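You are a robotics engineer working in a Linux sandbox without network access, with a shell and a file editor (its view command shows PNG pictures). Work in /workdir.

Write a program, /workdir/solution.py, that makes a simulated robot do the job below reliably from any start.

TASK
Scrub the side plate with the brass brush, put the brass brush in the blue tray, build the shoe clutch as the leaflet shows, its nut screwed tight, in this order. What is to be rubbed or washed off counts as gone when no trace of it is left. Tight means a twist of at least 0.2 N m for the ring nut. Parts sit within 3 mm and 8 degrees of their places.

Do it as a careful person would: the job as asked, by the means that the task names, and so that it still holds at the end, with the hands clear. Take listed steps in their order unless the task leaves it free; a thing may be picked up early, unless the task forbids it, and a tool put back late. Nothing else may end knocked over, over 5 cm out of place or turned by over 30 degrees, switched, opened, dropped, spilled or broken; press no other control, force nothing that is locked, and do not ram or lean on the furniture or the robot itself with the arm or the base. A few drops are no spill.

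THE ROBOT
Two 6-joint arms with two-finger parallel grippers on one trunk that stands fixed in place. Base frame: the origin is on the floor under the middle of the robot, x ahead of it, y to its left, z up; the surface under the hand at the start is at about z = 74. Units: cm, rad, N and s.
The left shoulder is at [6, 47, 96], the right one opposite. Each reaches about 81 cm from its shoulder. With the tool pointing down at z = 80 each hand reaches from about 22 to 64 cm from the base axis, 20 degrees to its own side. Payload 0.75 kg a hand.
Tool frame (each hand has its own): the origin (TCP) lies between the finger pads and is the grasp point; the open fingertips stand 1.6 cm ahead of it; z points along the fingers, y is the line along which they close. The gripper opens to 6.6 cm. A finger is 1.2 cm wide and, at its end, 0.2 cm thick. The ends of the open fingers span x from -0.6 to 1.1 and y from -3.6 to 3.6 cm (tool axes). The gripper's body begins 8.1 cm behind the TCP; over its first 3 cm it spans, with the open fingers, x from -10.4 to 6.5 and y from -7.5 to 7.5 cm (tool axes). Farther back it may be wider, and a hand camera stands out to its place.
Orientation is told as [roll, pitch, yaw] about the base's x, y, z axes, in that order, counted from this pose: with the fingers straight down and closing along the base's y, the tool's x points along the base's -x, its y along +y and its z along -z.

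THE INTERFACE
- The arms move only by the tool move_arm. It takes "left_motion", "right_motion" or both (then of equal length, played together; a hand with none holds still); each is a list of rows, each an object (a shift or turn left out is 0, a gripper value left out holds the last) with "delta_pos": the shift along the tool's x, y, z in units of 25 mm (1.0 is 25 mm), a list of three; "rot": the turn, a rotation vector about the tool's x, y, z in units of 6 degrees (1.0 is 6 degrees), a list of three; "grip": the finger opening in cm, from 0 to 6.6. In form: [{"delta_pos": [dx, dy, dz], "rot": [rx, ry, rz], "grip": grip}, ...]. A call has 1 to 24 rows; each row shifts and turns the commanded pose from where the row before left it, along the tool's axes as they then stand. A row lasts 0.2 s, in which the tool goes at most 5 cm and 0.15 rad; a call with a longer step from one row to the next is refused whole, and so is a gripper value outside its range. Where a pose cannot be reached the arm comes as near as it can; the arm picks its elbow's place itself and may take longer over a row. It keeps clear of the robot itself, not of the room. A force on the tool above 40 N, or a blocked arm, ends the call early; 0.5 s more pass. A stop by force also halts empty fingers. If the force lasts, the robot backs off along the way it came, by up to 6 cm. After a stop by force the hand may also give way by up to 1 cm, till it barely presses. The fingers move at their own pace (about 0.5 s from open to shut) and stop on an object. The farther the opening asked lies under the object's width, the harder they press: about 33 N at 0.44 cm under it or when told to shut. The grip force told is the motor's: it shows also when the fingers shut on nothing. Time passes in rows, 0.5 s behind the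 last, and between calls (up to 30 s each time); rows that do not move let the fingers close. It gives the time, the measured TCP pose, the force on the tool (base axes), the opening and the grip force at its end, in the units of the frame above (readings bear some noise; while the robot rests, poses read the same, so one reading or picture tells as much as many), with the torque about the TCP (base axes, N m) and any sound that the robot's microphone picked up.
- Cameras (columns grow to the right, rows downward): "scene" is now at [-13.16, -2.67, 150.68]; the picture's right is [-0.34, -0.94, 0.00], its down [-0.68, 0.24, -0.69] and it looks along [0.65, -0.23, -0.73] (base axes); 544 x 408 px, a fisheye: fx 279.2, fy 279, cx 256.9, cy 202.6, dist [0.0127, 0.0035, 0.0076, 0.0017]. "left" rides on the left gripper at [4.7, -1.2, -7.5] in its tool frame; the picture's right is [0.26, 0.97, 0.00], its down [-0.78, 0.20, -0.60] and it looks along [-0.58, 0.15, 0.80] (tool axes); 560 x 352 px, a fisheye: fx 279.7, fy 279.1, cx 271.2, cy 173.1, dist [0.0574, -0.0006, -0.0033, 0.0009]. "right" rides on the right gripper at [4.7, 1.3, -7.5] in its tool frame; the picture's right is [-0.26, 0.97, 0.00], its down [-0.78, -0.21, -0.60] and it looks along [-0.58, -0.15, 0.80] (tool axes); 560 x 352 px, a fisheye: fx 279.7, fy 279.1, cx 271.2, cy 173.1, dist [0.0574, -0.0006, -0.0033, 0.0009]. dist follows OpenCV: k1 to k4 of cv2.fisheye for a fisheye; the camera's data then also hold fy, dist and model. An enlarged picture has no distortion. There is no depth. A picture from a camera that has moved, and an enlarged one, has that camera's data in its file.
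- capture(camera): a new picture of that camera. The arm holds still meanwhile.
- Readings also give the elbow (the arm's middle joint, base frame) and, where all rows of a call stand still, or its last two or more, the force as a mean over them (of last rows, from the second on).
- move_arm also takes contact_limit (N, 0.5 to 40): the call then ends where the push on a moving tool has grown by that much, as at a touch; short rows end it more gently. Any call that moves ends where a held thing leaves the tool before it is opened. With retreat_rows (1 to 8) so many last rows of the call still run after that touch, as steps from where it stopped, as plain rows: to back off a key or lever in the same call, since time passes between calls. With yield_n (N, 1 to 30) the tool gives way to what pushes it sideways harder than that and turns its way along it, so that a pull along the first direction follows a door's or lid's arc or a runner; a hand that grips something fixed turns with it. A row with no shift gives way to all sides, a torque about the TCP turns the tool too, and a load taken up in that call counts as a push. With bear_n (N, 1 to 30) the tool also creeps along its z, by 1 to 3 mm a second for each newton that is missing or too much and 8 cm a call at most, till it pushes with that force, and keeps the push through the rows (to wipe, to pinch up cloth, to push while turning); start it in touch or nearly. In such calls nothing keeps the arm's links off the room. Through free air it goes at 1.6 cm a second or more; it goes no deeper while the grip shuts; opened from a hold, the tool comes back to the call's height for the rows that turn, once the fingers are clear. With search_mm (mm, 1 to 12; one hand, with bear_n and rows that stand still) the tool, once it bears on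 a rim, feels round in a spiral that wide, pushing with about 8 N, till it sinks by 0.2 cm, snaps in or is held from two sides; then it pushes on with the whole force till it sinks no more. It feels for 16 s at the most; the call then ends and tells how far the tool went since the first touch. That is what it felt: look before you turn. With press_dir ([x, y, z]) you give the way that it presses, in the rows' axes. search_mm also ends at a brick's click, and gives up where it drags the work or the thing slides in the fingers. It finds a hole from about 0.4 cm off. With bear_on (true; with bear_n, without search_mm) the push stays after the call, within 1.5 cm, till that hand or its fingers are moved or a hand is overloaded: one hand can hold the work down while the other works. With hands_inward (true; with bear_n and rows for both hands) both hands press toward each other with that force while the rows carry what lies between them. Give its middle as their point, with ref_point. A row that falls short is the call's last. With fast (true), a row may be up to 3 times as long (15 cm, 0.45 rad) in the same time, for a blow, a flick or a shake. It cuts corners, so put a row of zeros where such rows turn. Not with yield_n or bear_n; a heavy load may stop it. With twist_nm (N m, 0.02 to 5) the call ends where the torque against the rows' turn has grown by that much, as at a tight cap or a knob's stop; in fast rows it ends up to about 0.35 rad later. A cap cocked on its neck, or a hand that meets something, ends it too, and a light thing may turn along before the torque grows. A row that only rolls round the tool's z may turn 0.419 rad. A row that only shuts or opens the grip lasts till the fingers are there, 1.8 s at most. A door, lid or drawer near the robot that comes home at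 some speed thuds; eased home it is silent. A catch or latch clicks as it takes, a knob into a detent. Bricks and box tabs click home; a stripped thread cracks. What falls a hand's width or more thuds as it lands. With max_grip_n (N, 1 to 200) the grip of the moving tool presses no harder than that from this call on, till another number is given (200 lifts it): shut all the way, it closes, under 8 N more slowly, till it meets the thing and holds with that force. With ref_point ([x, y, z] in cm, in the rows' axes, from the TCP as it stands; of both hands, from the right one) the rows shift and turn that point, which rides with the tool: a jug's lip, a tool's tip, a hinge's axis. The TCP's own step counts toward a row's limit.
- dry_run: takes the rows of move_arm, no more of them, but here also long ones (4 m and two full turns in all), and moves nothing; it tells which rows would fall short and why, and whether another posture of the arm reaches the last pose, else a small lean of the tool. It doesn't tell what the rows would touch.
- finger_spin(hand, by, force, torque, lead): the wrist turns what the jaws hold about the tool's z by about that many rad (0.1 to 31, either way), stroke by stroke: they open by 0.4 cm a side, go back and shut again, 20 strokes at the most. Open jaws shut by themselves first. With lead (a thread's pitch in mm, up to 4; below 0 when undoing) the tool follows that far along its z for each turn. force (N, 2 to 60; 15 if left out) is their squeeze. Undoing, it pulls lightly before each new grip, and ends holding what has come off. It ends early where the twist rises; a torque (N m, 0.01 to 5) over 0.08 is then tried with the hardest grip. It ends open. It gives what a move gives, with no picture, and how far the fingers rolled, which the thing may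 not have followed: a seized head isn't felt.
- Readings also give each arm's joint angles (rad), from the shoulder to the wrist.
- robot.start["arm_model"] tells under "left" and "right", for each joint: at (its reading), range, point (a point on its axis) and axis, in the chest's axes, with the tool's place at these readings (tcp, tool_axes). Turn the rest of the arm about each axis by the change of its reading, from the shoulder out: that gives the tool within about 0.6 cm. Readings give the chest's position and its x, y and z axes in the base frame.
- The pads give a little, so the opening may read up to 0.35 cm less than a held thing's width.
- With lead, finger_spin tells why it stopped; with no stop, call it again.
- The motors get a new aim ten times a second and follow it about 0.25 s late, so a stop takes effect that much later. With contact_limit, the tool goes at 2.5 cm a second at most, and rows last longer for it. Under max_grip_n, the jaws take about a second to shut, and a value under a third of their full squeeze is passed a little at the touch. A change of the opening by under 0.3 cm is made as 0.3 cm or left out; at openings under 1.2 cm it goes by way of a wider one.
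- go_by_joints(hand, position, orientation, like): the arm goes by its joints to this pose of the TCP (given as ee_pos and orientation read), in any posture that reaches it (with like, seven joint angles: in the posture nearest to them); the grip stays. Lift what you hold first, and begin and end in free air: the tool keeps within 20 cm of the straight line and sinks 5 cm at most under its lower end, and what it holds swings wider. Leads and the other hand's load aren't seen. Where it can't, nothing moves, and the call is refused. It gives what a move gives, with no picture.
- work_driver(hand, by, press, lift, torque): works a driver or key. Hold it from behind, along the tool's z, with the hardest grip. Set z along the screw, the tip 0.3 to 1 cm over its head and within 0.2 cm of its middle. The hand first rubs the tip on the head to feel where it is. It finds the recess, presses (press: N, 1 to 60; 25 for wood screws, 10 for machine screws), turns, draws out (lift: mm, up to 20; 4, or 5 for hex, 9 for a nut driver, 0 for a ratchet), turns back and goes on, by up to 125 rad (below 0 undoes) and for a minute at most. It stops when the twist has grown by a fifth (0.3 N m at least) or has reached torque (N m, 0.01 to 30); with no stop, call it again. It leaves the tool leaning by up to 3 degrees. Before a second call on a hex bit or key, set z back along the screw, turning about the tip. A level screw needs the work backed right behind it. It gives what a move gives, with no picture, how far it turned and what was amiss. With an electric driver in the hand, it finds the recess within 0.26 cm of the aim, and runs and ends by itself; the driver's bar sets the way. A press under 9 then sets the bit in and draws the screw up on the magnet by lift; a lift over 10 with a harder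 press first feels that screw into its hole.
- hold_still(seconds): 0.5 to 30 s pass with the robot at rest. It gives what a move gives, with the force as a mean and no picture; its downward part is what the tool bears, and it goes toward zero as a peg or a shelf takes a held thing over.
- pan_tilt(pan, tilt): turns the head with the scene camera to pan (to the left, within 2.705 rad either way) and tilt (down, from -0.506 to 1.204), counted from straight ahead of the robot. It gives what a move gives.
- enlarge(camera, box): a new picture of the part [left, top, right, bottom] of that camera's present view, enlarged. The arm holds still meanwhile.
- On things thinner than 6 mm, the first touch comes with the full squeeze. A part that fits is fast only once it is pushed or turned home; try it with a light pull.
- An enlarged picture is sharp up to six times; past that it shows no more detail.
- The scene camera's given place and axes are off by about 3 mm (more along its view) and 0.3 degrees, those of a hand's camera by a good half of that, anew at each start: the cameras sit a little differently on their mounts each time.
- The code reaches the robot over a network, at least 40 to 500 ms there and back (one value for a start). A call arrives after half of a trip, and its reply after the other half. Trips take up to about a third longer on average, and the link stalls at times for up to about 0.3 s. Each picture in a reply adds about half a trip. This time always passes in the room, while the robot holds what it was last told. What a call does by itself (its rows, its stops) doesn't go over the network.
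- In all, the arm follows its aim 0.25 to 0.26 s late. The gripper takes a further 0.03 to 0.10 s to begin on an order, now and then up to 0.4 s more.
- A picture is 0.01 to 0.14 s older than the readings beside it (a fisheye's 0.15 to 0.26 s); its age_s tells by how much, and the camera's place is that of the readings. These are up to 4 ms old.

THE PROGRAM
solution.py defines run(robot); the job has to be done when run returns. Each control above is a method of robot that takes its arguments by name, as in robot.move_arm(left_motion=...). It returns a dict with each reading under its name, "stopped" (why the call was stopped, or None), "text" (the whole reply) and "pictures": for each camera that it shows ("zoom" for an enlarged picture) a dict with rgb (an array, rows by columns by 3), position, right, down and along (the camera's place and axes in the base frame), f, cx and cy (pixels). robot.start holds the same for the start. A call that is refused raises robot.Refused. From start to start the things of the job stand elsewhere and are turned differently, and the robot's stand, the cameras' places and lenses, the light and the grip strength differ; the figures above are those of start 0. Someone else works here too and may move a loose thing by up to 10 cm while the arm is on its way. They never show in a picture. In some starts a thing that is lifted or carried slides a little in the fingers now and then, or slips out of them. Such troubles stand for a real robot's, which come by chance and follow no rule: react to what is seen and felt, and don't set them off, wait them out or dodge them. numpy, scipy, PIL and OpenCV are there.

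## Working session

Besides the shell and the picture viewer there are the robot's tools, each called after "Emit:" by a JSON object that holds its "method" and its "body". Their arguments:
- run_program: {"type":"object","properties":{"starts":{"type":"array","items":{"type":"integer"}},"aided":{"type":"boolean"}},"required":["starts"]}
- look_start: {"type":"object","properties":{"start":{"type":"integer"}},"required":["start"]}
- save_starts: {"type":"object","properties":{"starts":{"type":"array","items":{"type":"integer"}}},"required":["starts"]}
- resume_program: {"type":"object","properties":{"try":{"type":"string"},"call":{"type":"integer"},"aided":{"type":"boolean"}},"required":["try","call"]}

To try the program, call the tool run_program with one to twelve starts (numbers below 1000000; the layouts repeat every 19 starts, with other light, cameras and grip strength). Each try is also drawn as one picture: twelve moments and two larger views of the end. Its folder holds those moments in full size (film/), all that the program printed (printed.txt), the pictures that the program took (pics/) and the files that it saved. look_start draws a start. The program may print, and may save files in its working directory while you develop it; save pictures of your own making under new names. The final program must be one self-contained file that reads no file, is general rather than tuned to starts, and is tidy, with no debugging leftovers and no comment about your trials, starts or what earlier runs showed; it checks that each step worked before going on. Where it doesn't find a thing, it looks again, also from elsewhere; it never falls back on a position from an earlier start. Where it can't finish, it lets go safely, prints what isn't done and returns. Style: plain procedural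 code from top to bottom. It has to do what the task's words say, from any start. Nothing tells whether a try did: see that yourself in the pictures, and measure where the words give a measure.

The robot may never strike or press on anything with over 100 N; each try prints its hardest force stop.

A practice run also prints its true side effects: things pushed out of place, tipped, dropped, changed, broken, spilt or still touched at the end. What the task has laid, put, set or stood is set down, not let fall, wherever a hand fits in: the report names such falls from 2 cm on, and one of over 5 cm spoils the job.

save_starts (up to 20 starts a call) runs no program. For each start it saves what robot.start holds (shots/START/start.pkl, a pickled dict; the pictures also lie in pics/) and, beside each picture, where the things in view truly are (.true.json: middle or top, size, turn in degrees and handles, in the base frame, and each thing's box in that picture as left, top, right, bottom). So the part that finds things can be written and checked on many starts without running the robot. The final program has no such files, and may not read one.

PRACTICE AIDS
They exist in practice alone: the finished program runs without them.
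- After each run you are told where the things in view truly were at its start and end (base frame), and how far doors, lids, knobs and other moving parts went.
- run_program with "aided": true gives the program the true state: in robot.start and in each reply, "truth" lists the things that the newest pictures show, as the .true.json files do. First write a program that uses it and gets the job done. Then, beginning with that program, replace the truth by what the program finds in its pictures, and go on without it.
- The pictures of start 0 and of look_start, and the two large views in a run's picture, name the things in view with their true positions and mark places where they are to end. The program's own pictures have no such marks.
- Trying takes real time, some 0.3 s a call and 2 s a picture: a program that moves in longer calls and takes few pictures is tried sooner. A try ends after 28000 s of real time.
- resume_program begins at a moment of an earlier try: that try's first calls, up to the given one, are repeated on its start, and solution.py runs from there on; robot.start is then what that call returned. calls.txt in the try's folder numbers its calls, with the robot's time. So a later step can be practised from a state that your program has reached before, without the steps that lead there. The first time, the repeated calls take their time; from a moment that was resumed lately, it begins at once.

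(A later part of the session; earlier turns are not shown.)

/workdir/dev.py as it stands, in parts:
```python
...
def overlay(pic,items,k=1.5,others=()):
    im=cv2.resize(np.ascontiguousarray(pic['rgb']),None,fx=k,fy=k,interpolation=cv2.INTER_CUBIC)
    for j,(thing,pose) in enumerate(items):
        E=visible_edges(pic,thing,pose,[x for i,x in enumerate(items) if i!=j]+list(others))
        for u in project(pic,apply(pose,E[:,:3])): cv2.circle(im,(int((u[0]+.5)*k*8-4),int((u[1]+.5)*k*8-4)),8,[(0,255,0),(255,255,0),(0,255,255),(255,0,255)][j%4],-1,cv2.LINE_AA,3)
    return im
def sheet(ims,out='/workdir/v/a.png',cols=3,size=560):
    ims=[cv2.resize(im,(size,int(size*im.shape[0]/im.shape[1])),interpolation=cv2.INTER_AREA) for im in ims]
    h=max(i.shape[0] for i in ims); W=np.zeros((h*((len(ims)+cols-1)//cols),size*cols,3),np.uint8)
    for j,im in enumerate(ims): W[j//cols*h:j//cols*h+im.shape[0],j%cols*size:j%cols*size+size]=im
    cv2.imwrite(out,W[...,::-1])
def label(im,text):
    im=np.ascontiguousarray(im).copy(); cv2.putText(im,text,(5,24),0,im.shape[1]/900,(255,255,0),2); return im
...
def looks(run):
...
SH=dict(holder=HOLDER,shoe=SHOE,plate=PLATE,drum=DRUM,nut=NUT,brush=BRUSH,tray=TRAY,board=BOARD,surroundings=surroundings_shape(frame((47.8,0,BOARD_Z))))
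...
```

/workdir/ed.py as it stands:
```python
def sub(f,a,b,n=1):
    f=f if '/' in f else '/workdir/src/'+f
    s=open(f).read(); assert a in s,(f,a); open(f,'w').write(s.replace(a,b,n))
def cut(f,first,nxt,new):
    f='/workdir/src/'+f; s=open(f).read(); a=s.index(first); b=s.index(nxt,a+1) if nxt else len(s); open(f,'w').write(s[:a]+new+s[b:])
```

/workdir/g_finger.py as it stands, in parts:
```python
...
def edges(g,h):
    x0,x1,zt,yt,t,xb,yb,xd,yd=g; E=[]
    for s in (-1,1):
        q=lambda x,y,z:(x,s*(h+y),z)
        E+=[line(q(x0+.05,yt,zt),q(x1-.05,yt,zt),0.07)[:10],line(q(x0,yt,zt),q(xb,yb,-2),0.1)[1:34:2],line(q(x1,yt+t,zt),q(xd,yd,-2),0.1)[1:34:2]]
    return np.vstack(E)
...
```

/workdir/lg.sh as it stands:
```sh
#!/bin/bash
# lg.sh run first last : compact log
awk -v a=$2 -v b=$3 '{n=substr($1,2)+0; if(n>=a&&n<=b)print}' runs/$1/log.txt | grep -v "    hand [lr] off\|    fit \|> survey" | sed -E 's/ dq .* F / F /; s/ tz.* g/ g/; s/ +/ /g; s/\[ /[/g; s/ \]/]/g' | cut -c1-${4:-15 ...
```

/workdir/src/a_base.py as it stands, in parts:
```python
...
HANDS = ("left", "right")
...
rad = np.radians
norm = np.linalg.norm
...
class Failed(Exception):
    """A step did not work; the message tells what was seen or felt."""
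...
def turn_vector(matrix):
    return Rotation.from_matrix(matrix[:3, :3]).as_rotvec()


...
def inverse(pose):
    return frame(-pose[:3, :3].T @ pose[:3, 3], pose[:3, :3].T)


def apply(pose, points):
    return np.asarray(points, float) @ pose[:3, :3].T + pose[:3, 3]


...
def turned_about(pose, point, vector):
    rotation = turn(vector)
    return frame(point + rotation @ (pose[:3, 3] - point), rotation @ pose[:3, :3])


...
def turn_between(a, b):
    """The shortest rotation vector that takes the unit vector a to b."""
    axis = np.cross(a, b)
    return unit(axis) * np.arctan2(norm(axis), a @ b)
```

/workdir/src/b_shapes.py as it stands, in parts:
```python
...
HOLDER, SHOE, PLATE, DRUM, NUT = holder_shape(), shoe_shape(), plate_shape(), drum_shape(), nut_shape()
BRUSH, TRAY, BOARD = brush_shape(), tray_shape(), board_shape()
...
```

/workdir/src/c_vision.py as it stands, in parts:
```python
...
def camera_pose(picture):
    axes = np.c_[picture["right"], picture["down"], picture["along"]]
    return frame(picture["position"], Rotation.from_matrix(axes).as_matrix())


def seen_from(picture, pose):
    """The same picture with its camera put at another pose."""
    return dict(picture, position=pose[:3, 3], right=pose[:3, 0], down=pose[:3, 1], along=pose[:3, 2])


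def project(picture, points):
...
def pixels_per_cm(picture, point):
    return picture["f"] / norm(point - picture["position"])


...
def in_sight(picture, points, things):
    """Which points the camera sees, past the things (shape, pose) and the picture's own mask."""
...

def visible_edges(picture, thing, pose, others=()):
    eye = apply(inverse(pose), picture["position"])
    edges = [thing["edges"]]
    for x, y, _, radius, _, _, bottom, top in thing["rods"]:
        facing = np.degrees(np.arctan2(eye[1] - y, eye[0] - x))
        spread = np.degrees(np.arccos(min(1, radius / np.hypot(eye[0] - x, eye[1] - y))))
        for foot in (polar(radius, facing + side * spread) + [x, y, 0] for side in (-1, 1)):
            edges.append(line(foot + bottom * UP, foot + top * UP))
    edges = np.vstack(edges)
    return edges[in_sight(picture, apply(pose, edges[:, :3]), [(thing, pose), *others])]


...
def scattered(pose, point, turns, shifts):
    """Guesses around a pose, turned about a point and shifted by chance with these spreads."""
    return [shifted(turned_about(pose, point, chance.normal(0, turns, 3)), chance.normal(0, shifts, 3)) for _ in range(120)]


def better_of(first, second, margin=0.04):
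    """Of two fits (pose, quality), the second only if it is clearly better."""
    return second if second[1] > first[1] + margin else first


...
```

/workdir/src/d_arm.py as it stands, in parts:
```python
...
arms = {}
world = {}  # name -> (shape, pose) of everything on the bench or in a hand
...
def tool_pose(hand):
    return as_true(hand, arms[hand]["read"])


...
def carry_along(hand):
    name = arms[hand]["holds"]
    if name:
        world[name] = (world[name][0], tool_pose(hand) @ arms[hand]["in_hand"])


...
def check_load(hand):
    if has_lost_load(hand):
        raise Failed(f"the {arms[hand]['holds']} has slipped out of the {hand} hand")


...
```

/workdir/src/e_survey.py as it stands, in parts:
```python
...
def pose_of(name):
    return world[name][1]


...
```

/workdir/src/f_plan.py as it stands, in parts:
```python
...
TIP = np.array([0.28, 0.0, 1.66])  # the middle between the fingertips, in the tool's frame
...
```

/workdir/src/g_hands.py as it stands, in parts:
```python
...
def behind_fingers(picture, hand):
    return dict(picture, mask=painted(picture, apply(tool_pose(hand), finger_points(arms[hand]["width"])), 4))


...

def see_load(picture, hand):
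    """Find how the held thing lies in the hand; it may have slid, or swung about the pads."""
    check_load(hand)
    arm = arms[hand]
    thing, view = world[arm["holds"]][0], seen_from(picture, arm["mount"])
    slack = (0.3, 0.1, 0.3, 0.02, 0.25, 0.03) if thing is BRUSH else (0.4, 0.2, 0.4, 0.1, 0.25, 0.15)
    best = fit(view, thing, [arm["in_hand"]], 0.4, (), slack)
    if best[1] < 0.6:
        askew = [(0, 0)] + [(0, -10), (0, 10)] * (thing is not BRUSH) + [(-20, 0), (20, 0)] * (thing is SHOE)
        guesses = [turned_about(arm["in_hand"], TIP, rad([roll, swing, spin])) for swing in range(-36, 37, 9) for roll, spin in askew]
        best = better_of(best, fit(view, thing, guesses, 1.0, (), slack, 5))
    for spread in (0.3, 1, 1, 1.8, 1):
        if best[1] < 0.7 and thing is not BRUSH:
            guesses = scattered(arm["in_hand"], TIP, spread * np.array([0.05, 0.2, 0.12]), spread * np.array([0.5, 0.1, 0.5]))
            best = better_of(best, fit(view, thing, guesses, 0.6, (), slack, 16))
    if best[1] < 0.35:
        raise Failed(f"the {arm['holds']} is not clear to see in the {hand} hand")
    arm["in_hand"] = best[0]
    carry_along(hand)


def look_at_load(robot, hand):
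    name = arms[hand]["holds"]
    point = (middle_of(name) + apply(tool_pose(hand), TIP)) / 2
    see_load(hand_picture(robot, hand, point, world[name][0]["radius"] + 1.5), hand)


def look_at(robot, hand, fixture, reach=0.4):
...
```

```bash
cd /workdir; python3 - <<'EOF'
from ed import *
cut('src/g_hands.py','def see_load(','def look_at_load(','''def see_load(picture, hand):
    """Find how the held thing lies in the hand; it may have swung about the pads, or slid, though seldom far."""
    check_load(hand)
    arm = arms[hand]
    thing, view = world[arm["holds"]][0], seen_from(picture, arm["mount"])
    slack = (0.3, 0.1, 0.3, 0.02, 0.25, 0.03) if thing is BRUSH else (0.4, 0.2, 0.4, 0.1, 0.25, 0.15)

    def likelier(first, second):
        slides = [norm(apply(pose @ inverse(arm["in_hand"]), TIP) - TIP) for pose, _ in (first, second)]
        return better_of(first, second, 0.04 + 0.1 * max(slides[1] - slides[0], -0.4))

    best = fit(view, thing, [arm["in_hand"]], 0.4, (), slack)
    if best[1] < 0.6:
        askew = [(0, 0)] + [(0, -10), (0, 10)] * (thing is not BRUSH) + [(-20, 0), (20, 0)] * (thing is SHOE)
        guesses = [turned_about(arm["in_hand"], TIP, rad([roll, swing, spin])) for swing in range(-36, 37, 9) for roll, spin in askew]
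        best = likelier(best, fit(view, thing, guesses, 1.0, (), slack, 5))
    for spread in (0.3, 1, 1, 1.8, 1):
        if best[1] < (0.6 if thing is NUT else 0.7) and thing is not BRUSH:
            guesses = scattered(arm["in_hand"], TIP, spread * np.array([0.05, 0.2, 0.12]), spread * np.array([0.5, 0.1, 0.5]))
            best = likelier(best, fit(view, thing, guesses, 0.6, (), slack, 16))
    if best[1] < 0.35:
        raise Failed(f"the {arm['holds']} is not clear to see in the {hand} hand")
    arm["in_hand"] = best[0]
    carry_along(hand)


''')
EOF
cat > t_see.py <<'EOF'
from dev import *
import sys
# re-run see_load on recorded looks, chaining the in-hand pose within one hold
kind=sys.argv[2]; ims=[]
for f in sorted(glob.glob(f'runs/{sys.argv[1]}/looks.pkl')):
    run=f.split('/')[1]; L=looks(run); cur={}
    for n,r in L.items():
        h=r['camera']; st=r['state']
        for hh in HANDS:
            if not (st['arms'][hh]['holds'] or '').startswith(kind): cur.pop(hh,None)
        if h=='scene' or not (st['arms'][h]['holds'] or '').startswith(kind) or not any(x[0]==kind for x in r['fits']): continue
        arms.clear(); arms.update(st['arms']); a=arms[h]; nm=a['holds']; world.clear(); world.update({k:(SH[t],p) for k,(t,p) in st['world'].items()})
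        if h in cur and (kind!='nut' or cur[h][:3,2]@a['in_hand'][:3,2]>-0.3): a['in_hand']=cur[h]
        P0=a['in_hand']; pic=dict(r['pic']); pic.pop('mask',None); pic=behind_fingers(seen_from(pic,tool_pose(h)@a['mount']),h)
        qs=[]; _f=fit
        def fit(*x,**k):
            o=_f(*x,**k); qs.append(o); return o
        import dev; dev.fit=fit
        try: see_load(pic,h); ok=True
        except Failed as e: ok=False
        dev.fit=fit=_f
        P=cur[h]=a['in_hand']; d=apply(P@inverse(P0),TIP)-TIP; rot=np.degrees(turn_between(P0[:3,2],P[:3,2]) if kind=='nut' else turn_vector(P@inverse(P0)))
        q=[o[1] for o in qs if o[0] is P]
        odd=norm(d)>0.35 or norm(rot)>8 or not ok
        if odd or len(qs)>1: print(run,n,h[0],'ok' if ok else 'FAIL','d',d,'r',rot.round(0),'q',np.round([o[1] for o in qs],2),np.round(q,2),'<<<' if odd else '',flush=True)
        if odd: ims.append(label(overlay(pic,[(SH[kind],pose_of(nm))]),f"{run[4:]} {n} {np.round(q,2)}"))
if ims: sheet(ims[:20],cols=5,size=360,out=sys.argv[3] if len(sys.argv)>3 else '/workdir/v/a.png')
EOF
(python3 t_see.py '019_*' nut v/a.png > v/see19.txt 2>&1 &  python3 t_see.py '01[78]_*' nut v/b.png > v/see18.txt 2>&1; wait); cat v/see19.txt | cut -c1-170; grep "<<<" v/see18.txt | cut -c1-170
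```

```text
019_start115 371 l ok d [ 0.05  0.03 -0.01] r [ 0.  0. -0.] q [0.68 0.71 0.69 0.7  0.68 0.7 ] [0.68] 
019_start116 398 l ok d [ 0.16  0.03 -0.17] r [ 0.  0. -0.] q [0.66 0.69 0.69 0.69 0.69 0.69] [0.66] 
019_start118 404 l ok d [ 0.02  0.02 -0.03] r [-0. -0.  0.] q [0.65 0.68 0.68 0.67 0.64 0.67] [0.65] 
019_start119 368 l ok d [ 0.12  0.03 -0.13] r [ 0.  0. -0.] q [0.57 0.59 0.59 0.6  0.59 0.59 0.6 ] [0.57] 
019_start120 496 r ok d [ 0.05  0.01 -0.01] r [-0.  0.  0.] q [0.65 0.66 0.67 0.66 0.64 0.66] [0.65] 
019_start120 502 r ok d [ 0.31 -0.   -0.2 ] r [-1. 37.  1.] q [0.42 0.67 0.44 0.48 0.67 0.53 0.46] [0.67] <<<
019_start120 504 r ok d [ 0.16 -0.07  0.01] r [ 0. 12. -1.] q [0.44 0.53 0.54 0.55 0.55 0.54 0.57] [0.57] <<<
019_start120 506 r ok d [-0.17  0.01  0.08] r [ 0.  5. -0.] q [0.51 0.45 0.55 0.53 0.53 0.53 0.52] [0.51] 
019_start120 508 r ok d [-0.61 -0.   -0.33] r [0. 6. 1.] q [0.41 0.56 0.56 0.58 0.58 0.58 0.56] [0.56] <<<
019_start120 510 r ok d [ 0.07  0.01 -0.16] r [-0.  4. -1.] q [0.53 0.54 0.55 0.56 0.56 0.55 0.55] [0.53] 
019_start120 512 r ok d [-0.1   0.04 -0.23] r [-0.  5. -1.] q [0.6  0.61 0.63 0.63 0.64 0.6  0.63] [0.64] 
019_start120 515 r ok d [ 0.11  0.   -0.1 ] r [0. 1. 1.] q [0.62 0.63 0.64 0.63 0.61 0.63] [0.62] 
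019_start121 399 l ok d [ 0.04  0.02 -0.09] r [ 0.  0. -0.] q [0.62 0.63 0.62 0.63 0.63 0.63] [0.62] 
019_start121 401 l ok d [-0.01  0.    0.01] r [-0. -0.  0.] q [0.68 0.7  0.7  0.7  0.69 0.7 ] [0.68] 
019_start121 419 r ok d [-0.18  0.02 -0.1 ] r [ 0.  0. -0.] q [0.57 0.57 0.58 0.57 0.57 0.57 0.57] [0.57] 
019_start121 423 r ok d [ 0.06 -0.06  0.04] r [-1. 13.  1.] q [0.4  0.87] [0.87] <<<
019_start121 425 r ok d [ 0.03  0.01 -0.03] r [-1. 15.  1.] q [0.39 0.64 0.63 0.85] [0.85] <<<
019_start121 429 r ok d [-0.63 -0.02 -0.4 ] r [  1. -24.  -0.] q [0.37 0.85] [0.85] <<<
019_start123 429 r ok d [ 0.01  0.01 -0.17] r [ 0. -0. -0.] q [0.61 0.63 0.62 0.62 0.61 0.63] [0.61] 
019_start123 437 r ok d [-0.02  0.03 -0.14] r [ 0. 13.  0.] q [0.43 0.89] [0.89] <<<
019_start123 439 r ok d [-0.18  0.37 -0.2 ] r [-3.  8.  3.] q [0.44 0.83] [0.83] <<<
019_start123 441 r ok d [-0.6   0.09 -0.39] r [-1. -1.  1.] q [0.29 0.82] [0.82] <<<
019_start123 481 r ok d [-0.14  0.05 -0.12] r [ 0. -0.  0.] q [0.58 0.62 0.64 0.63 0.64 0.62 0.64] [0.62] 
019_start123 483 r ok d [-0.02 -0.    0.03] r [ 0. -0.  0.] q [0.66 0.7 ] [0.7] 
019_start123 485 r ok d [-0.   -0.02  0.03] r [1. 1. 1.] q [0.61 0.67 0.66 0.68 0.66 0.67] [0.67] 
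019_start123 487 r ok d [ 0.   -0.   -0.02] r [ 0. -0.  0.] q [0.67 0.69 0.7  0.69 0.69 0.69] [0.67] 
019_start123 516 r ok d [0.01 0.01 0.01] r [ 0. -0.  0.] q [0.67 0.67 0.67 0.67 0.67 0.67] [0.67] 
019_start123 519 r ok d [-0.01  0.    0.  ] r [ 0. -0.  0.] q [0.54 0.55 0.56 0.55 0.55 0.55 0.55] [0.54] 
019_start123 542 r ok d [ 0.02  0.02 -0.1 ] r [-0.  0. -0.] q [0.63 0.64 0.65 0.63 0.64 0.64] [0.63] 
019_start123 545 r ok d [-0.01  0.02  0.04] r [2. 0. 1.] q [0.63 0.66 0.67 0.67 0.68 0.67] [0.68] 
019_start123 547 r ok d [ 0.    0.01 -0.01] r [-1.  0. -1.] q [0.62 0.66 0.66 0.66 0.66 0.66] [0.62] 
019_start123 549 r ok d [-0.15 -0.01  0.18] r [-0.  2. -0.] q [0.69 0.73] [0.73] 
019_start125 380 l ok d [ 0.01  0.01 -0.05] r [-0. -1.  0.] q [0.66 0.65 0.63 0.67 0.65 0.61] [0.66] 
019_start125 382 l ok d [-0.02  0.01  0.07] r [ 0.  1. -0.] q [0.69 0.65 0.68 0.66 0.67 0.65] [0.69] 
019_start125 388 l ok d [ 0.26  0.12 -0.1 ] r [ 1. 16. -1.] q [0.65 0.67 0.66 0.66 0.64 0.66] [0.65] <<<
019_start125 390 l ok d [ 0.04 -0.04  0.  ] r [-0.  6.  1.] q [0.49 0.62 0.65 0.64 0.63 0.62 0.64] [0.62] 
019_start125 392 l ok d [-0.19  0.22 -0.37] r [  0. -15.  -1.] q [0.41 0.71] [0.71] <<<
019_start125 394 l ok d [ 0.06 -0.23  0.36] r [-0.  9.  1.] q [0.64 0.67 0.65 0.66 0.69 0.61] [0.69] <<<
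019_start125 397 l ok d [ 0.06  0.02 -0.03] r [-0.  4.  0.] q [0.61 0.69 0.68 0.68 0.69 0.68] [0.69] 
019_start125 399 l ok d [ 0.08 -0.02 -0.03] r [ 0. 11. -1.] q [0.41 0.56 0.6  0.59 0.58 0.57 0.58] [0.56] <<<
019_start125 402 l ok d [0.1  0.01 0.  ] r [ 0. 15.  0.] q [0.33 0.49 0.49 0.48 0.5  0.48 0.51] [0.49] <<<
019_start125 404 l ok d [ 0.04  0.01 -0.07] r [-0. -0. -0.] q [0.67 0.69 0.69 0.7  0.66 0.68] [0.67] 
019_start125 406 l ok d [ 0.01 -0.05 -0.05] r [-0. -0. -0.] q [0.69 0.73 0.73] [0.73] 
019_start125 442 l ok d [ 0.14 -0.01 -0.24] r [0. 2. 0.] q [0.45 0.51 0.52 0.52 0.52 0.51 0.52] [0.51] 
019_start125 459 l ok d [ 0.16  0.03 -0.29] r [ 0.  0. -0.] q [0.58 0.62 0.63 0.64 0.63 0.63 0.62] [0.63] 
019_start125 461 l ok d [ 0.03 -0.   -0.03] r [ 0.  0. -0.] q [0.65 0.66 0.66 0.66 0.64 0.67] [0.65] 
019_start125 475 r ok d [ 0.08  0.02 -0.12] r [ 1. -0. -0.] q [0.65 0.67 0.67 0.67 0.67 0.66] [0.65] 
019_start129 399 l ok d [ 0.    0.02 -0.02] r [-0.  0.  0.] q [0.62 0.63 0.63 0.62 0.63 0.63] [0.62] 
019_start131 389 l ok d [-0.    0.03 -0.02] r [-0. -0.  0.] q [0.69 0.7  0.68 0.7  0.68 0.7 ] [0.69] 
017_start83 453 l ok d [-0.58 -0.05 -0.27] r [ 3.  3. -4.] q [0.61 0.78] [0.78] <<<
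017_start83 457 l ok d [1.15 0.06 0.52] r [-5. -2.  7.] q [0.52 0.55 0.53 0.57 0.6  0.59 0.94] [0.94] <<<Traceback (most recent call last):
  File "<stdin>", line 2, in <module>
  File "/workdir/ed.py", line 5, in cut
    f='/workdir/src/'+f; s=open(f).read(); a=s.index(first); b=s.index(nxt,a+1) if nxt else len(s); open(f,'w').write(s[:a]+new+s[b:])
                           ~~~~^^^
FileNotFoundError: [Errno 2] No such file or directory: '/workdir/src/src/g_hands.py'
```

```bash
cd /workdir; cat ed.py; diff -r src src_bak13
```

```text
def sub(f,a,b,n=1):
    f=f if '/' in f else '/workdir/src/'+f
    s=open(f).read(); assert a in s,(f,a); open(f,'w').write(s.replace(a,b,n))
def cut(f,first,nxt,new):
    f='/workdir/src/'+f; s=open(f).read(); a=s.index(first); b=s.index(nxt,a+1) if nxt else len(s); open(f,'w').write(s[:a]+new+s[b:])
diff -r src/c_vision.py src_bak13/c_vision.py
26,29d25
< def pixels_per_cm(picture, point):
<     return picture["f"] / norm(point - picture["position"])
< 
< 
165c161
<     Gives the pose and the share of the visible edge points that lie on an edge of the picture; points that coincide count once.
---
>     Gives the pose and the share of the visible edge points that lie on an edge of the picture.
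188,189c184
<     _, cell, crowd = np.unique(np.round(pixels / (0.12 * pixels_per_cm(picture, middle))) @ [1, 1j], return_inverse=True, return_counts=True)
<     return pose, float(np.average(clear * np.exp(-((offset - jacobian @ change) / 1.2) ** 2), weights=1 / crowd[cell]))
---
>     return pose, float(np.mean(clear * np.exp(-((offset - jacobian @ change) / 1.2) ** 2)))
209c204
<     scale = pixels_per_cm(picture, apply(guesses[0], thing["middle"]))
---
>     scale = picture["f"] / norm(apply(guesses[0], thing["middle"]) - picture["position"])
diff -r src/d_arm.py src_bak13/d_arm.py
235c235
<     half = np.clip(radius * pixels_per_cm(lens, point), 45, height / 2)
---
>     half = np.clip(radius * lens["f"] / norm(point - lens["position"]), 45, height / 2)
diff -r src/e_survey.py src_bak13/e_survey.py
161c161
<         pixel, margin = project(picture, point), radius * pixels_per_cm(picture, point)
---
>         pixel, margin = project(picture, point), radius * picture["f"] / norm(point - picture["position"])
270c270
<     off = norm(track - project(picture, apply(pose, thing["middle"])), axis=1) / pixels_per_cm(picture, seat[:3, 3])
---
>     off = norm(track - project(picture, apply(pose, thing["middle"])), axis=1) * norm(seat[:3, 3] - picture["position"]) / picture["f"]
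```

```bash
cd /workdir; python3 - <<'EOF'
from ed import *
sub('c_vision.py','''    _, cell, crowd = np.unique(np.round(pixels / (0.12 * pixels_per_cm(picture, middle))) @ [1, 1j], return_inverse=True, return_counts=True)
    return pose, float(np.average(clear * np.exp(-((offset - jacobian @ change) / 1.2) ** 2), weights=1 / crowd[cell]))
''','''    return pose, float(np.mean(clear * np.exp(-((offset - jacobian @ change) / 1.2) ** 2)))
''')
sub('c_vision.py','''; points that coincide count once.''','''.''')
sub('c_vision.py','''def visible_edges(picture, thing, pose, others=()):
''','''def visible_edges(picture, thing, pose, others=()):
    """The edge points that the camera sees; of those that coincide in the picture, as on a circle seen edge on, only one."""
''')
sub('c_vision.py','''    return edges[in_sight(picture, apply(pose, edges[:, :3]), [(thing, pose), *others])]
''','''    edges = edges[in_sight(picture, apply(pose, edges[:, :3]), [(thing, pose), *others])]
    cells = np.round(project(picture, apply(pose, edges[:, :3])) / (0.12 * pixels_per_cm(picture, apply(pose, thing["middle"]))))
    return edges[np.unique(cells @ [1, 1j], return_index=True)[1]]
''')
cut('g_hands.py','def see_load(','def look_at_load(','''def see_load(picture, hand):
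    """Find how the held thing lies in the hand; it may have swung about the pads, or slid, though seldom far."""
    check_load(hand)
    arm = arms[hand]
    thing, view = world[arm["holds"]][0], seen_from(picture, arm["mount"])
    slack = (0.3, 0.1, 0.3, 0.02, 0.25, 0.03) if thing is BRUSH else (0.4, 0.2, 0.4, 0.1, 0.25, 0.15)

    def likelier(first, second):
        slides = [norm(apply(pose @ inverse(arm["in_hand"]), TIP) - TIP) for pose, _ in (first, second)]
        return better_of(first, second, 0.04 + 0.1 * max(slides[1] - slides[0], -0.4))

    best = fit(view, thing, [arm["in_hand"]], 0.4, (), slack)
    if best[1] < 0.6:
        askew = [(0, 0)] + [(0, -10), (0, 10)] * (thing is not BRUSH) + [(-20, 0), (20, 0)] * (thing is SHOE)
        guesses = [turned_about(arm["in_hand"], TIP, rad([roll, swing, spin])) for swing in range(-36, 37, 9) for roll, spin in askew]
        best = likelier(best, fit(view, thing, guesses, 1.0, (), slack, 5))
    for spread in (0.3, 1, 1, 1.8, 1):
        if best[1] < 0.7 and thing is not BRUSH:
            guesses = scattered(arm["in_hand"], TIP, spread * np.array([0.05, 0.2, 0.12]), spread * np.array([0.5, 0.1, 0.5]))
            best = likelier(best, fit(view, thing, guesses, 0.6, (), slack, 16))
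    if best[1] < 0.35:
        raise Failed(f"the {arm['holds']} is not clear to see in the {hand} hand")
    arm["in_hand"] = best[0]
    carry_along(hand)


''')
EOF
(python3 t_see.py '019_*' nut v/a.png > v/see19.txt 2>&1 &  python3 t_see.py '01[478]_*' nut v/b.png > v/see18.txt 2>&1; wait); cat v/see19.txt v/see18.txt| grep "<<<"  | cut -c1-170
```

```text
019_start120 502 r ok d [ 0.32 -0.01 -0.22] r [-1. 36.  1.] q [0.41 0.67 0.44 0.47 0.69 0.51 0.65] [0.67] <<<
019_start120 504 r ok d [0.16 0.01 0.05] r [ 0. 12. -1.] q [0.42 0.53 0.54 0.54 0.55 0.51 0.55] [0.53] <<<
019_start120 508 r ok d [-0.63 -0.01 -0.3 ] r [0. 6. 1.] q [0.4  0.59 0.57 0.58 0.57 0.56 0.57] [0.59] <<<
019_start121 423 r ok d [ 0.07 -0.06  0.03] r [-1. 13.  1.] q [0.39 0.87] [0.87] <<<
019_start121 425 r ok d [ 0.03 -0.   -0.02] r [-1. 15.  1.] q [0.45 0.86] [0.86] <<<
019_start121 429 r ok d [-0.63 -0.03 -0.4 ] r [  1. -24.  -0.] q [0.31 0.85] [0.85] <<<
019_start123 437 r ok d [-0.02  0.03 -0.11] r [ 0. 12.  0.] q [0.44 0.89] [0.89] <<<
019_start123 439 r ok d [-0.19  0.01 -0.14] r [-2.  8.  3.] q [0.64 0.9 ] [0.9] <<<
019_start123 441 r ok d [-0.69  0.05 -0.48] r [-0. -5.  1.] q [0.32 0.97] [0.97] <<<
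019_start123 443 r ok d [ 0.32  0.13 -0.71] r [ 0. -1. -1.] q [0.62 0.92] [0.92] <<<
019_start123 445 r ok d [-0.23  0.11  0.33] r [-0. -1.  0.] q [0.85] [0.85] <<<
019_start125 390 l ok d [ 0.26 -0.14 -0.06] r [ 0. 11. -0.] q [0.46 0.64 0.63 0.63 0.62 0.63 0.58] [0.64] <<<
019_start125 392 l ok d [-0.18  0.    0.02] r [ 0. -9. -0.] q [0.4  0.7  0.72 0.75 0.74 0.71 0.76] [0.7] <<<
019_start125 399 l ok d [ 0.08  0.01 -0.  ] r [ 0. 12. -1.] q [0.43 0.57 0.58 0.59 0.59 0.58 0.59] [0.57] <<<
019_start125 402 l ok d [0.1  0.02 0.  ] r [ 0. 16. -0.] q [0.38 0.48 0.47 0.51 0.51 0.5  0.5 ] [0.48] <<<
017_start83 453 l ok d [-0.37 -0.14 -0.16] r [ 1.  2. -1.] q [0.66 0.72] [0.72] <<<
017_start83 457 l ok d [0.98 0.11 0.65] r [-1. -3.  1.] q [0.57 0.94] [0.94] <<<
```

```bash
cd /workdir; ./lg.sh 017_start83 446 466 200 | grep -v "! move" | head -40; python3 -c "
from dev import *
L=looks('017_start83'); ims=[]
for n in (449,451,453,455,457,459):
    if n not in L: continue
    r=L[n]; a=r['state']['arms']['left']; T=camera_pose(r['pic'])@inverse(a['mount'])
    f=[x for x in r['fits'] if x[0]=='nut']
    ims.append(label(overlay(r['pic'],[(NUT,T@a['in_hand'])])[200:620,250:670],f'{n} prior'))
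sheet(ims,cols=3,size=420)
"
```

```text
[446 608] move l 1 to [51.64 6.95 77.04] by [-0.03 0.39 0.14] err [-0.05 -0.26 -0.14] F [12. -19. -9.] w4.30 e0.79 s5 g0.1 
[449 611] move l 6 to [51.59 6.69 79.42] by [0. 0. 2.5] err [0.13 -0.07 -0.15] F [12. -17. -10.] w2.69 e0.79 s6 g31.7 
[450 611] -> take w 2.69 of 2.81 in hand d [-0.18 0.03 0.01] r [-0. 0. 0.] cpu0.9
[450 611] approach_holder left
[452 620] move l 25 to [52.21 -3.63 89.29] by [0.49 -10.25 10.02] err [-0.06 0.26 -0.25] F [2. -0. 4.] w2.66 e1.01 s9 g31.3 
[453 620] NUT z12.09 [('ring nut', [51.7, -4.8, 86.4], -170.0, 3), ('drive plate ', [53.6, -6.9, 80.1], -90.0, 0)]
[454 622] move l 2 to [53.63 -5.96 87.6] by [1.89 -1.84 -0.72] err [-0.18 -0.02 -0.07] F [-11. 9. 5.] w2.66 e0.83 s12 g31.7 
[455 622] NUT z11.02 [('ring nut', [53.5, -6.7, 85.6], -175.0, 5), ('drive plate ', [53.6, -6.9, 80.1], -90.0, 0)]
[455 622] slip_over left 9.8 0.7 0.07
[456 624] move l 5 to [53.38 -5.89 86.61] by [-0.09 0.09 -0.85] err [0.05 -0.15 0.37] F [-8. 4. 4.] w2.66 e0.87 s11 g31.6 
[457 624] NUT z10.22 [('ring nut', [53.6, -6.9, 85.2], -174.0, 8), ('drive plate ', [53.6, -6.9, 80.1], -90.0, 0)]
[457 624] misfit z10.20 [0.31 -0.4 0.02] r [0.2 2.7 1.]
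[458 626] move l 5 to [53.09 -5.78 86.94] by [-0.36 0.42 -0.07] err [-0.04 0. -0.02] F [-14. 11. 6.] w2.66 e0.93 s11 g31.4 
[459 626] NUT z10.06 [('ring nut', [53.2, -6.6, 85.2], -174.0, 9), ('drive plate ', [53.3, -6.5, 80.1], -90.0, 0)]
[459 626] misfit z10.20 [0.39 -0.41 -0.14] r [0.5 2.4 -5.]
[460 630] move l 6 to [52.88 -5.72 87.1] by [-0.56 0.34 0.09] err [0.18 -0. -0.22] F [-6. 6. 5.] w2.66 e1.03 s11 g31.7 
[461 630] NUT z9.84 [('ring nut', [53.1, -6.4, 85.3], -169.0, 12), ('drive plate ', [53.2, -6.4, 80.1], -90.0, 0)]
[461 630] misfit z10.20 [0.03 -0.31 -0.36] r [0.5 3.2 1.1]
[462 632] move l 5 to [53.1 -5.61 87.32] by [-0.12 0.34 0.3] err [-0.24 0.17 -0.19] F [-8. 7. 6.] w2.66 e1.09 s10 g32.2 
[463 632] NUT z9.80 [('ring nut', [52.9, -6.0, 85.6], -170.0, 16), ('drive plate ', [53.2, -6.4, 80.1], -90.0, 0)]
[463 632] misfit z10.20 [-0.03 0.25 -0.4] r [-3.3 -15.5 -8.3]
[464 635] move l 8 to [53.48 -5.98 87.95] by [0.54 -0.49 0.64] err [0.27 0.03 0.19] F [-2. 2. 5.] w2.66 e0.91 s12 g31.9 
[465 635] NUT z9.81 [('ring nut', [53.3, -5.7, 85.6], -162.0, 2), ('drive plate ', [53.2, -6.4, 80.1], -90.0, 0)]
[465 635] misfit z10.20 [0.3 0.64 -0.39] r [1.9 0.7 -5.9]
[465 635] sink left
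[466 637] move l 3 to [53.9 -5.42 86.87] by [0. 0. -0.71] err [0.09 -0.04 0.68] F [-2. 1. 8.] w2.66 e0.91 s12 g31.6 
```

View /workdir/v/a.png

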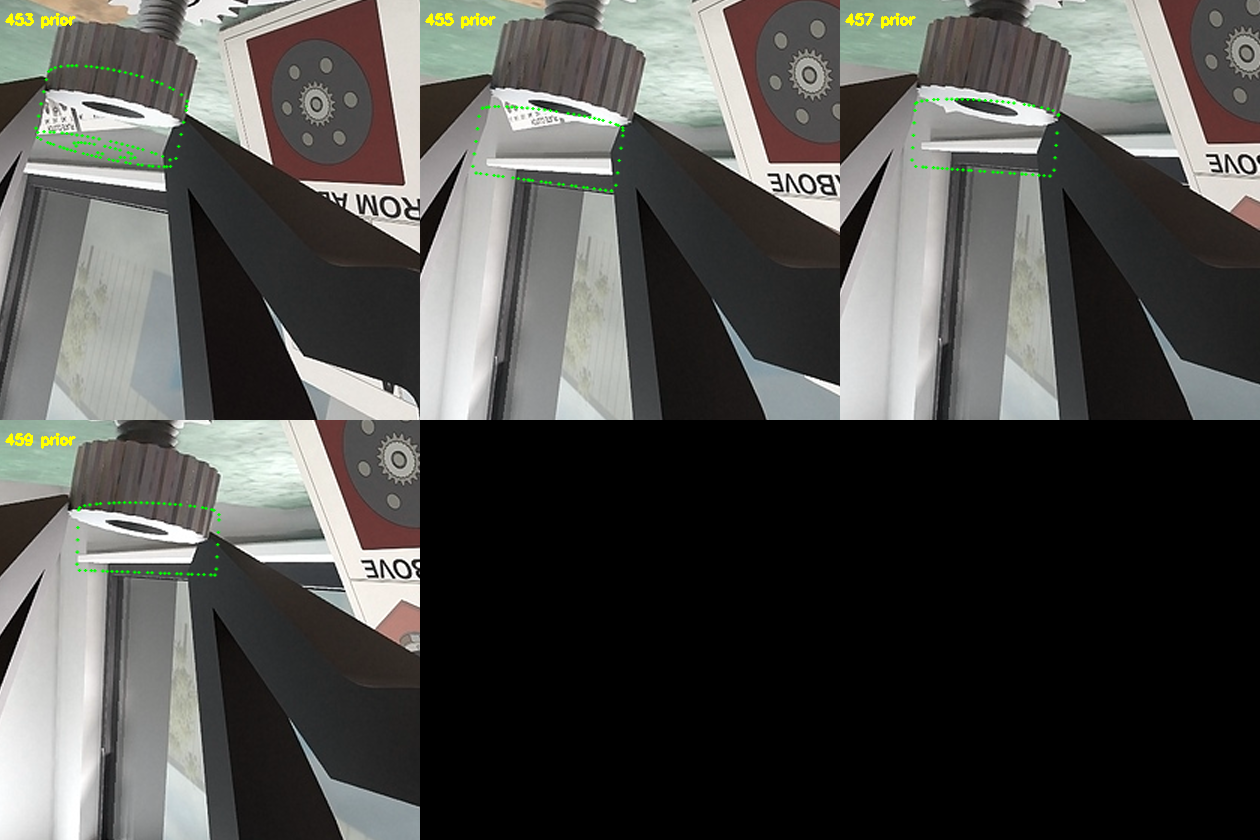

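```bash
cd /workdir; python3 - <<'EOF'
from ed import *
sub('g_hands.py','''        if best[1] < 0.7 and thing is not BRUSH:
            guesses = scattered(arm''','''        if best[1] < (0.85 if thing is NUT else 0.7) and thing is not BRUSH:
            guesses = scattered(arm''')
EOF
grep -v nut v/inhand.txt; (python3 t_see.py '01[89]_*' shoe v/a.png > v/see19.txt 2>&1 &  (python3 t_see.py '017_start83' nut v/c.png;  python3 t_see.py '01[89]_*' plate v/b.png) > v/see18.txt 2>&1; wait); cat v/see19.txt v/see18.txt| grep "<<<"  | cut -c1-170
```

```text
016_start63 364 plate r d [ 0.02 -0.92 -1.07] r [ 8. 27.  8.]
016_start63 366 plate r d [ 0.31 -0.16 -0.41] r [10. -0.  7.]
016_start64 273 shoe 2 l d [0.06 0.02 0.25] r [ 2. 10. -8.]
016_start70 105 plate l d [-0.21  0.02 -0.48] r [-0. -0. -1.]
016_start70 189 plate l d [-0.08  0.02 -0.54] r [ 0. -0.  0.]
016_start72 441 plate l d [-0.07  0.02 -0.2 ] r [ -7. -18.   3.]
017_start77 307 plate l d [ 0.55 -0.02 -0.48] r [-2. -0.  2.]
017_start79 184 shoe 1 r d [-0.03  0.69 -0.03] r [ 0. 17. -9.]
017_start79 194 shoe 1 r d [-0.79  0.2  -0.29] r [-1. -1. -9.]
017_start79 686 shoe 1 l d [0.11 0.03 0.45] r [ 1. -1. -2.]
017_start85 347 shoe 2 r d [-0.63  0.19 -0.41] r [ -1.  17. -11.]
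017_start85 355 shoe 2 r d [0.22 0.04 0.63] r [ -2. -17.  11.]
017_start85 359 shoe 2 r d [-0.14 -0.   -0.05] r [  1. -13.  -2.]
017_start94 276 shoe 2 r d [ 0.07  0.11 -0.2 ] r [ -5.  -1. -10.]
017_start94 345 plate l d [ 0.54  0.3  -0.39] r [ -8.  -0. -12.]
017_start94 347 plate l d [-0.61 -0.16  0.33] r [ 7.  1. 12.]
018_start108 364 plate r d [-0.28 -0.02 -0.39] r [-6.  0. -6.]
019_start115 152 shoe 2 r d [-0.68  0.18 -1.49] r [ -6.  15. -10.]
018_start103 905 l ok d [ 0.31 -0.06  0.2 ] r [ 1.  4. -2.] q [0.86] [0.86] <<<
018_start110 294 l ok d [0.17 0.04 0.31] r [-1. -1.  3.] q [0.95] [0.95] <<<
019_start115 154 r ok d [ 0.67  0.01 -0.47] r [-4. 16. -8.] q [0.24 0.47 0.38 0.45 0.53 0.56 0.78] [0.78] <<<
019_start116 258 l ok d [-0.06  0.03 -0.07] r [ 1. -2. -8.] q [0.27 0.9 ] [0.9] <<<
019_start123 260 r ok d [0.29 0.05 0.23] r [-2.  3.  2.] q [0.75] [0.75] <<<
019_start128 226 r ok d [ 0.1  -0.26  2.6 ] r [ 3. -3. -5.] q [0.2  0.32 0.32 0.43 0.58 0.71] [0.71] <<<
017_start83 453 l ok d [-0.6   0.03 -0.22] r [ 3.  3. -4.] q [0.66 0.65 0.71 0.81 0.8  0.76] [0.81] <<<
017_start83 457 l ok d [ 1.18 -0.08  0.47] r [-4. -2.  7.] q [0.49 0.6  0.67 0.93] [0.93] <<<
018_start108 364 r ok d [-0.28 -0.02 -0.38] r [-6.  0. -6.] q [0.46 0.46 0.85] [0.85] <<<
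```

View /workdir/v/a.png

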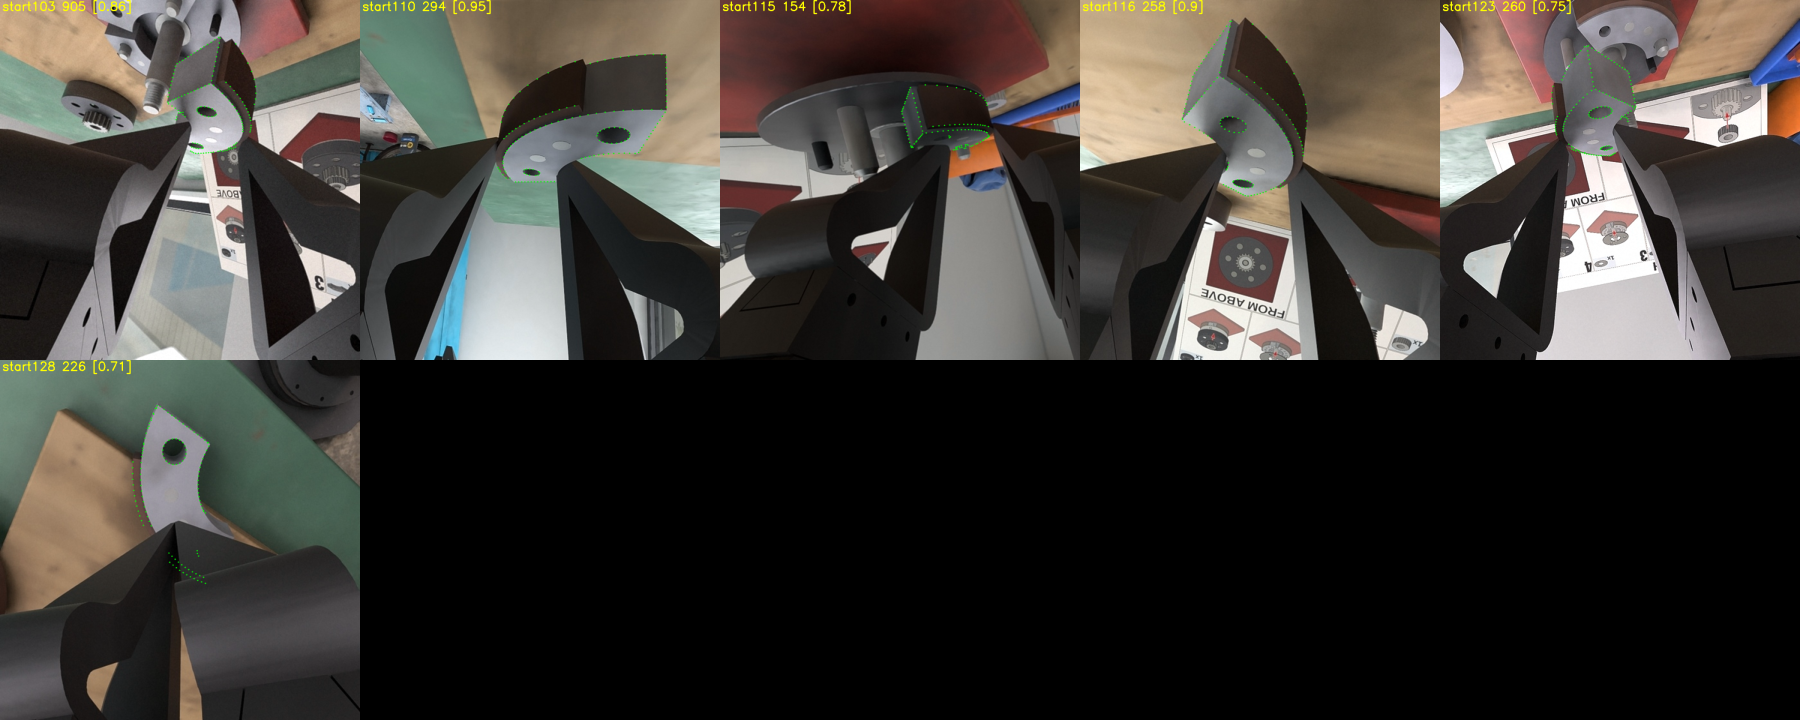

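```bash
cd /workdir; cat > t_hov.py <<'EOF'
import glob,re,numpy as np,collections
D=collections.defaultdict(list)
for f in sorted(glob.glob('runs/01[6-9]_*/log.txt')):
    mode=None; part=None
    for l in open(f):
        w=l.split('] ',1)[1].split()
        if not w: continue
        if w[0] in('fit_shoe','fit_plate','fit_nut','fit_drum'): part=w[0]
        if w[0]=='slip_over': mode='h'
        elif w[0] in('sink','let_go','FAILED','=====','free_hand'): mode=None if w[0]!='sink' or mode is None else 's'
        if w[0]=='move' and mode:
            e=np.array(re.search(r'err \[(.*?)\]',l).group(1).split(),float); by=np.array(re.search(r'by \[(.*?)\]',l).group(1).split(),float)
            if int(w[2])>=5 and (mode=='h' or abs(by[0])+abs(by[1])>0.0) and mode=='h': D[part].append((e[2],np.hypot(*e[:2]),f.split('/')[1],l.split(']')[0]))
            if mode=='s' and int(w[2])==1 and by[2]==0.5: mode='h'
for k,v in D.items():
    z=np.array([x[0] for x in v]); print(k,len(v),np.percentile(z,[1,5,50,95,99]).round(2))
    print('   ',[(x[2][4:],x[3][1:].split()[0],x[0]) for x in v if x[0]>0.45])
EOF
python3 t_hov.py
```

```text
fit_shoe 680 [-0.4  -0.23  0.01  0.25  0.5 ]
    [('start79', '189', np.float64(0.68)), ('start79', '191', np.float64(0.72)), ('start79', '193', np.float64(0.56)), ('start79', '195', np.float64(0.64)), ('start79', '197', np.float64(0.78)), ('start79', '322', np.float64(0.62)), ('start79', '324', np.float64(0.48)), ('start83', '346', np.float64(0.46)), ('start113', '182', np.float64(0.56)), ('start120', '267', np.float64(0.49))]
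fit_plate 176 [-0.36 -0.27 -0.    0.26  0.42]
    [('start93', '360', np.float64(0.52)), ('start128', '363', np.float64(0.96))]
fit_nut 186 [-0.89 -0.38  0.03  0.8   1.35]
    [('start98', '454', np.float64(0.5)), ('start120', '501', np.float64(0.66)), ('start120', '503', np.float64(1.38)), ('start120', '505', np.float64(1.94)), ('start120', '507', np.float64(1.11)), ('start120', '509', np.float64(0.98)), ('start120', '516', np.float64(1.34)), ('start121', '424', np.float64(1.24)), ('start121', '426', np.float64(0.89)), ('start123', '434', np.float64(1.22)), ('start123', '436', np.float64(0.83)), ('start123', '447', np.float64(0.51)), ('start125', '383', np.float64(0.82)), ('start125', '385', np.float64(0.56)), ('start125', '387', np.float64(0.46)), ('start125', '414', np.float64(0.74))]
```

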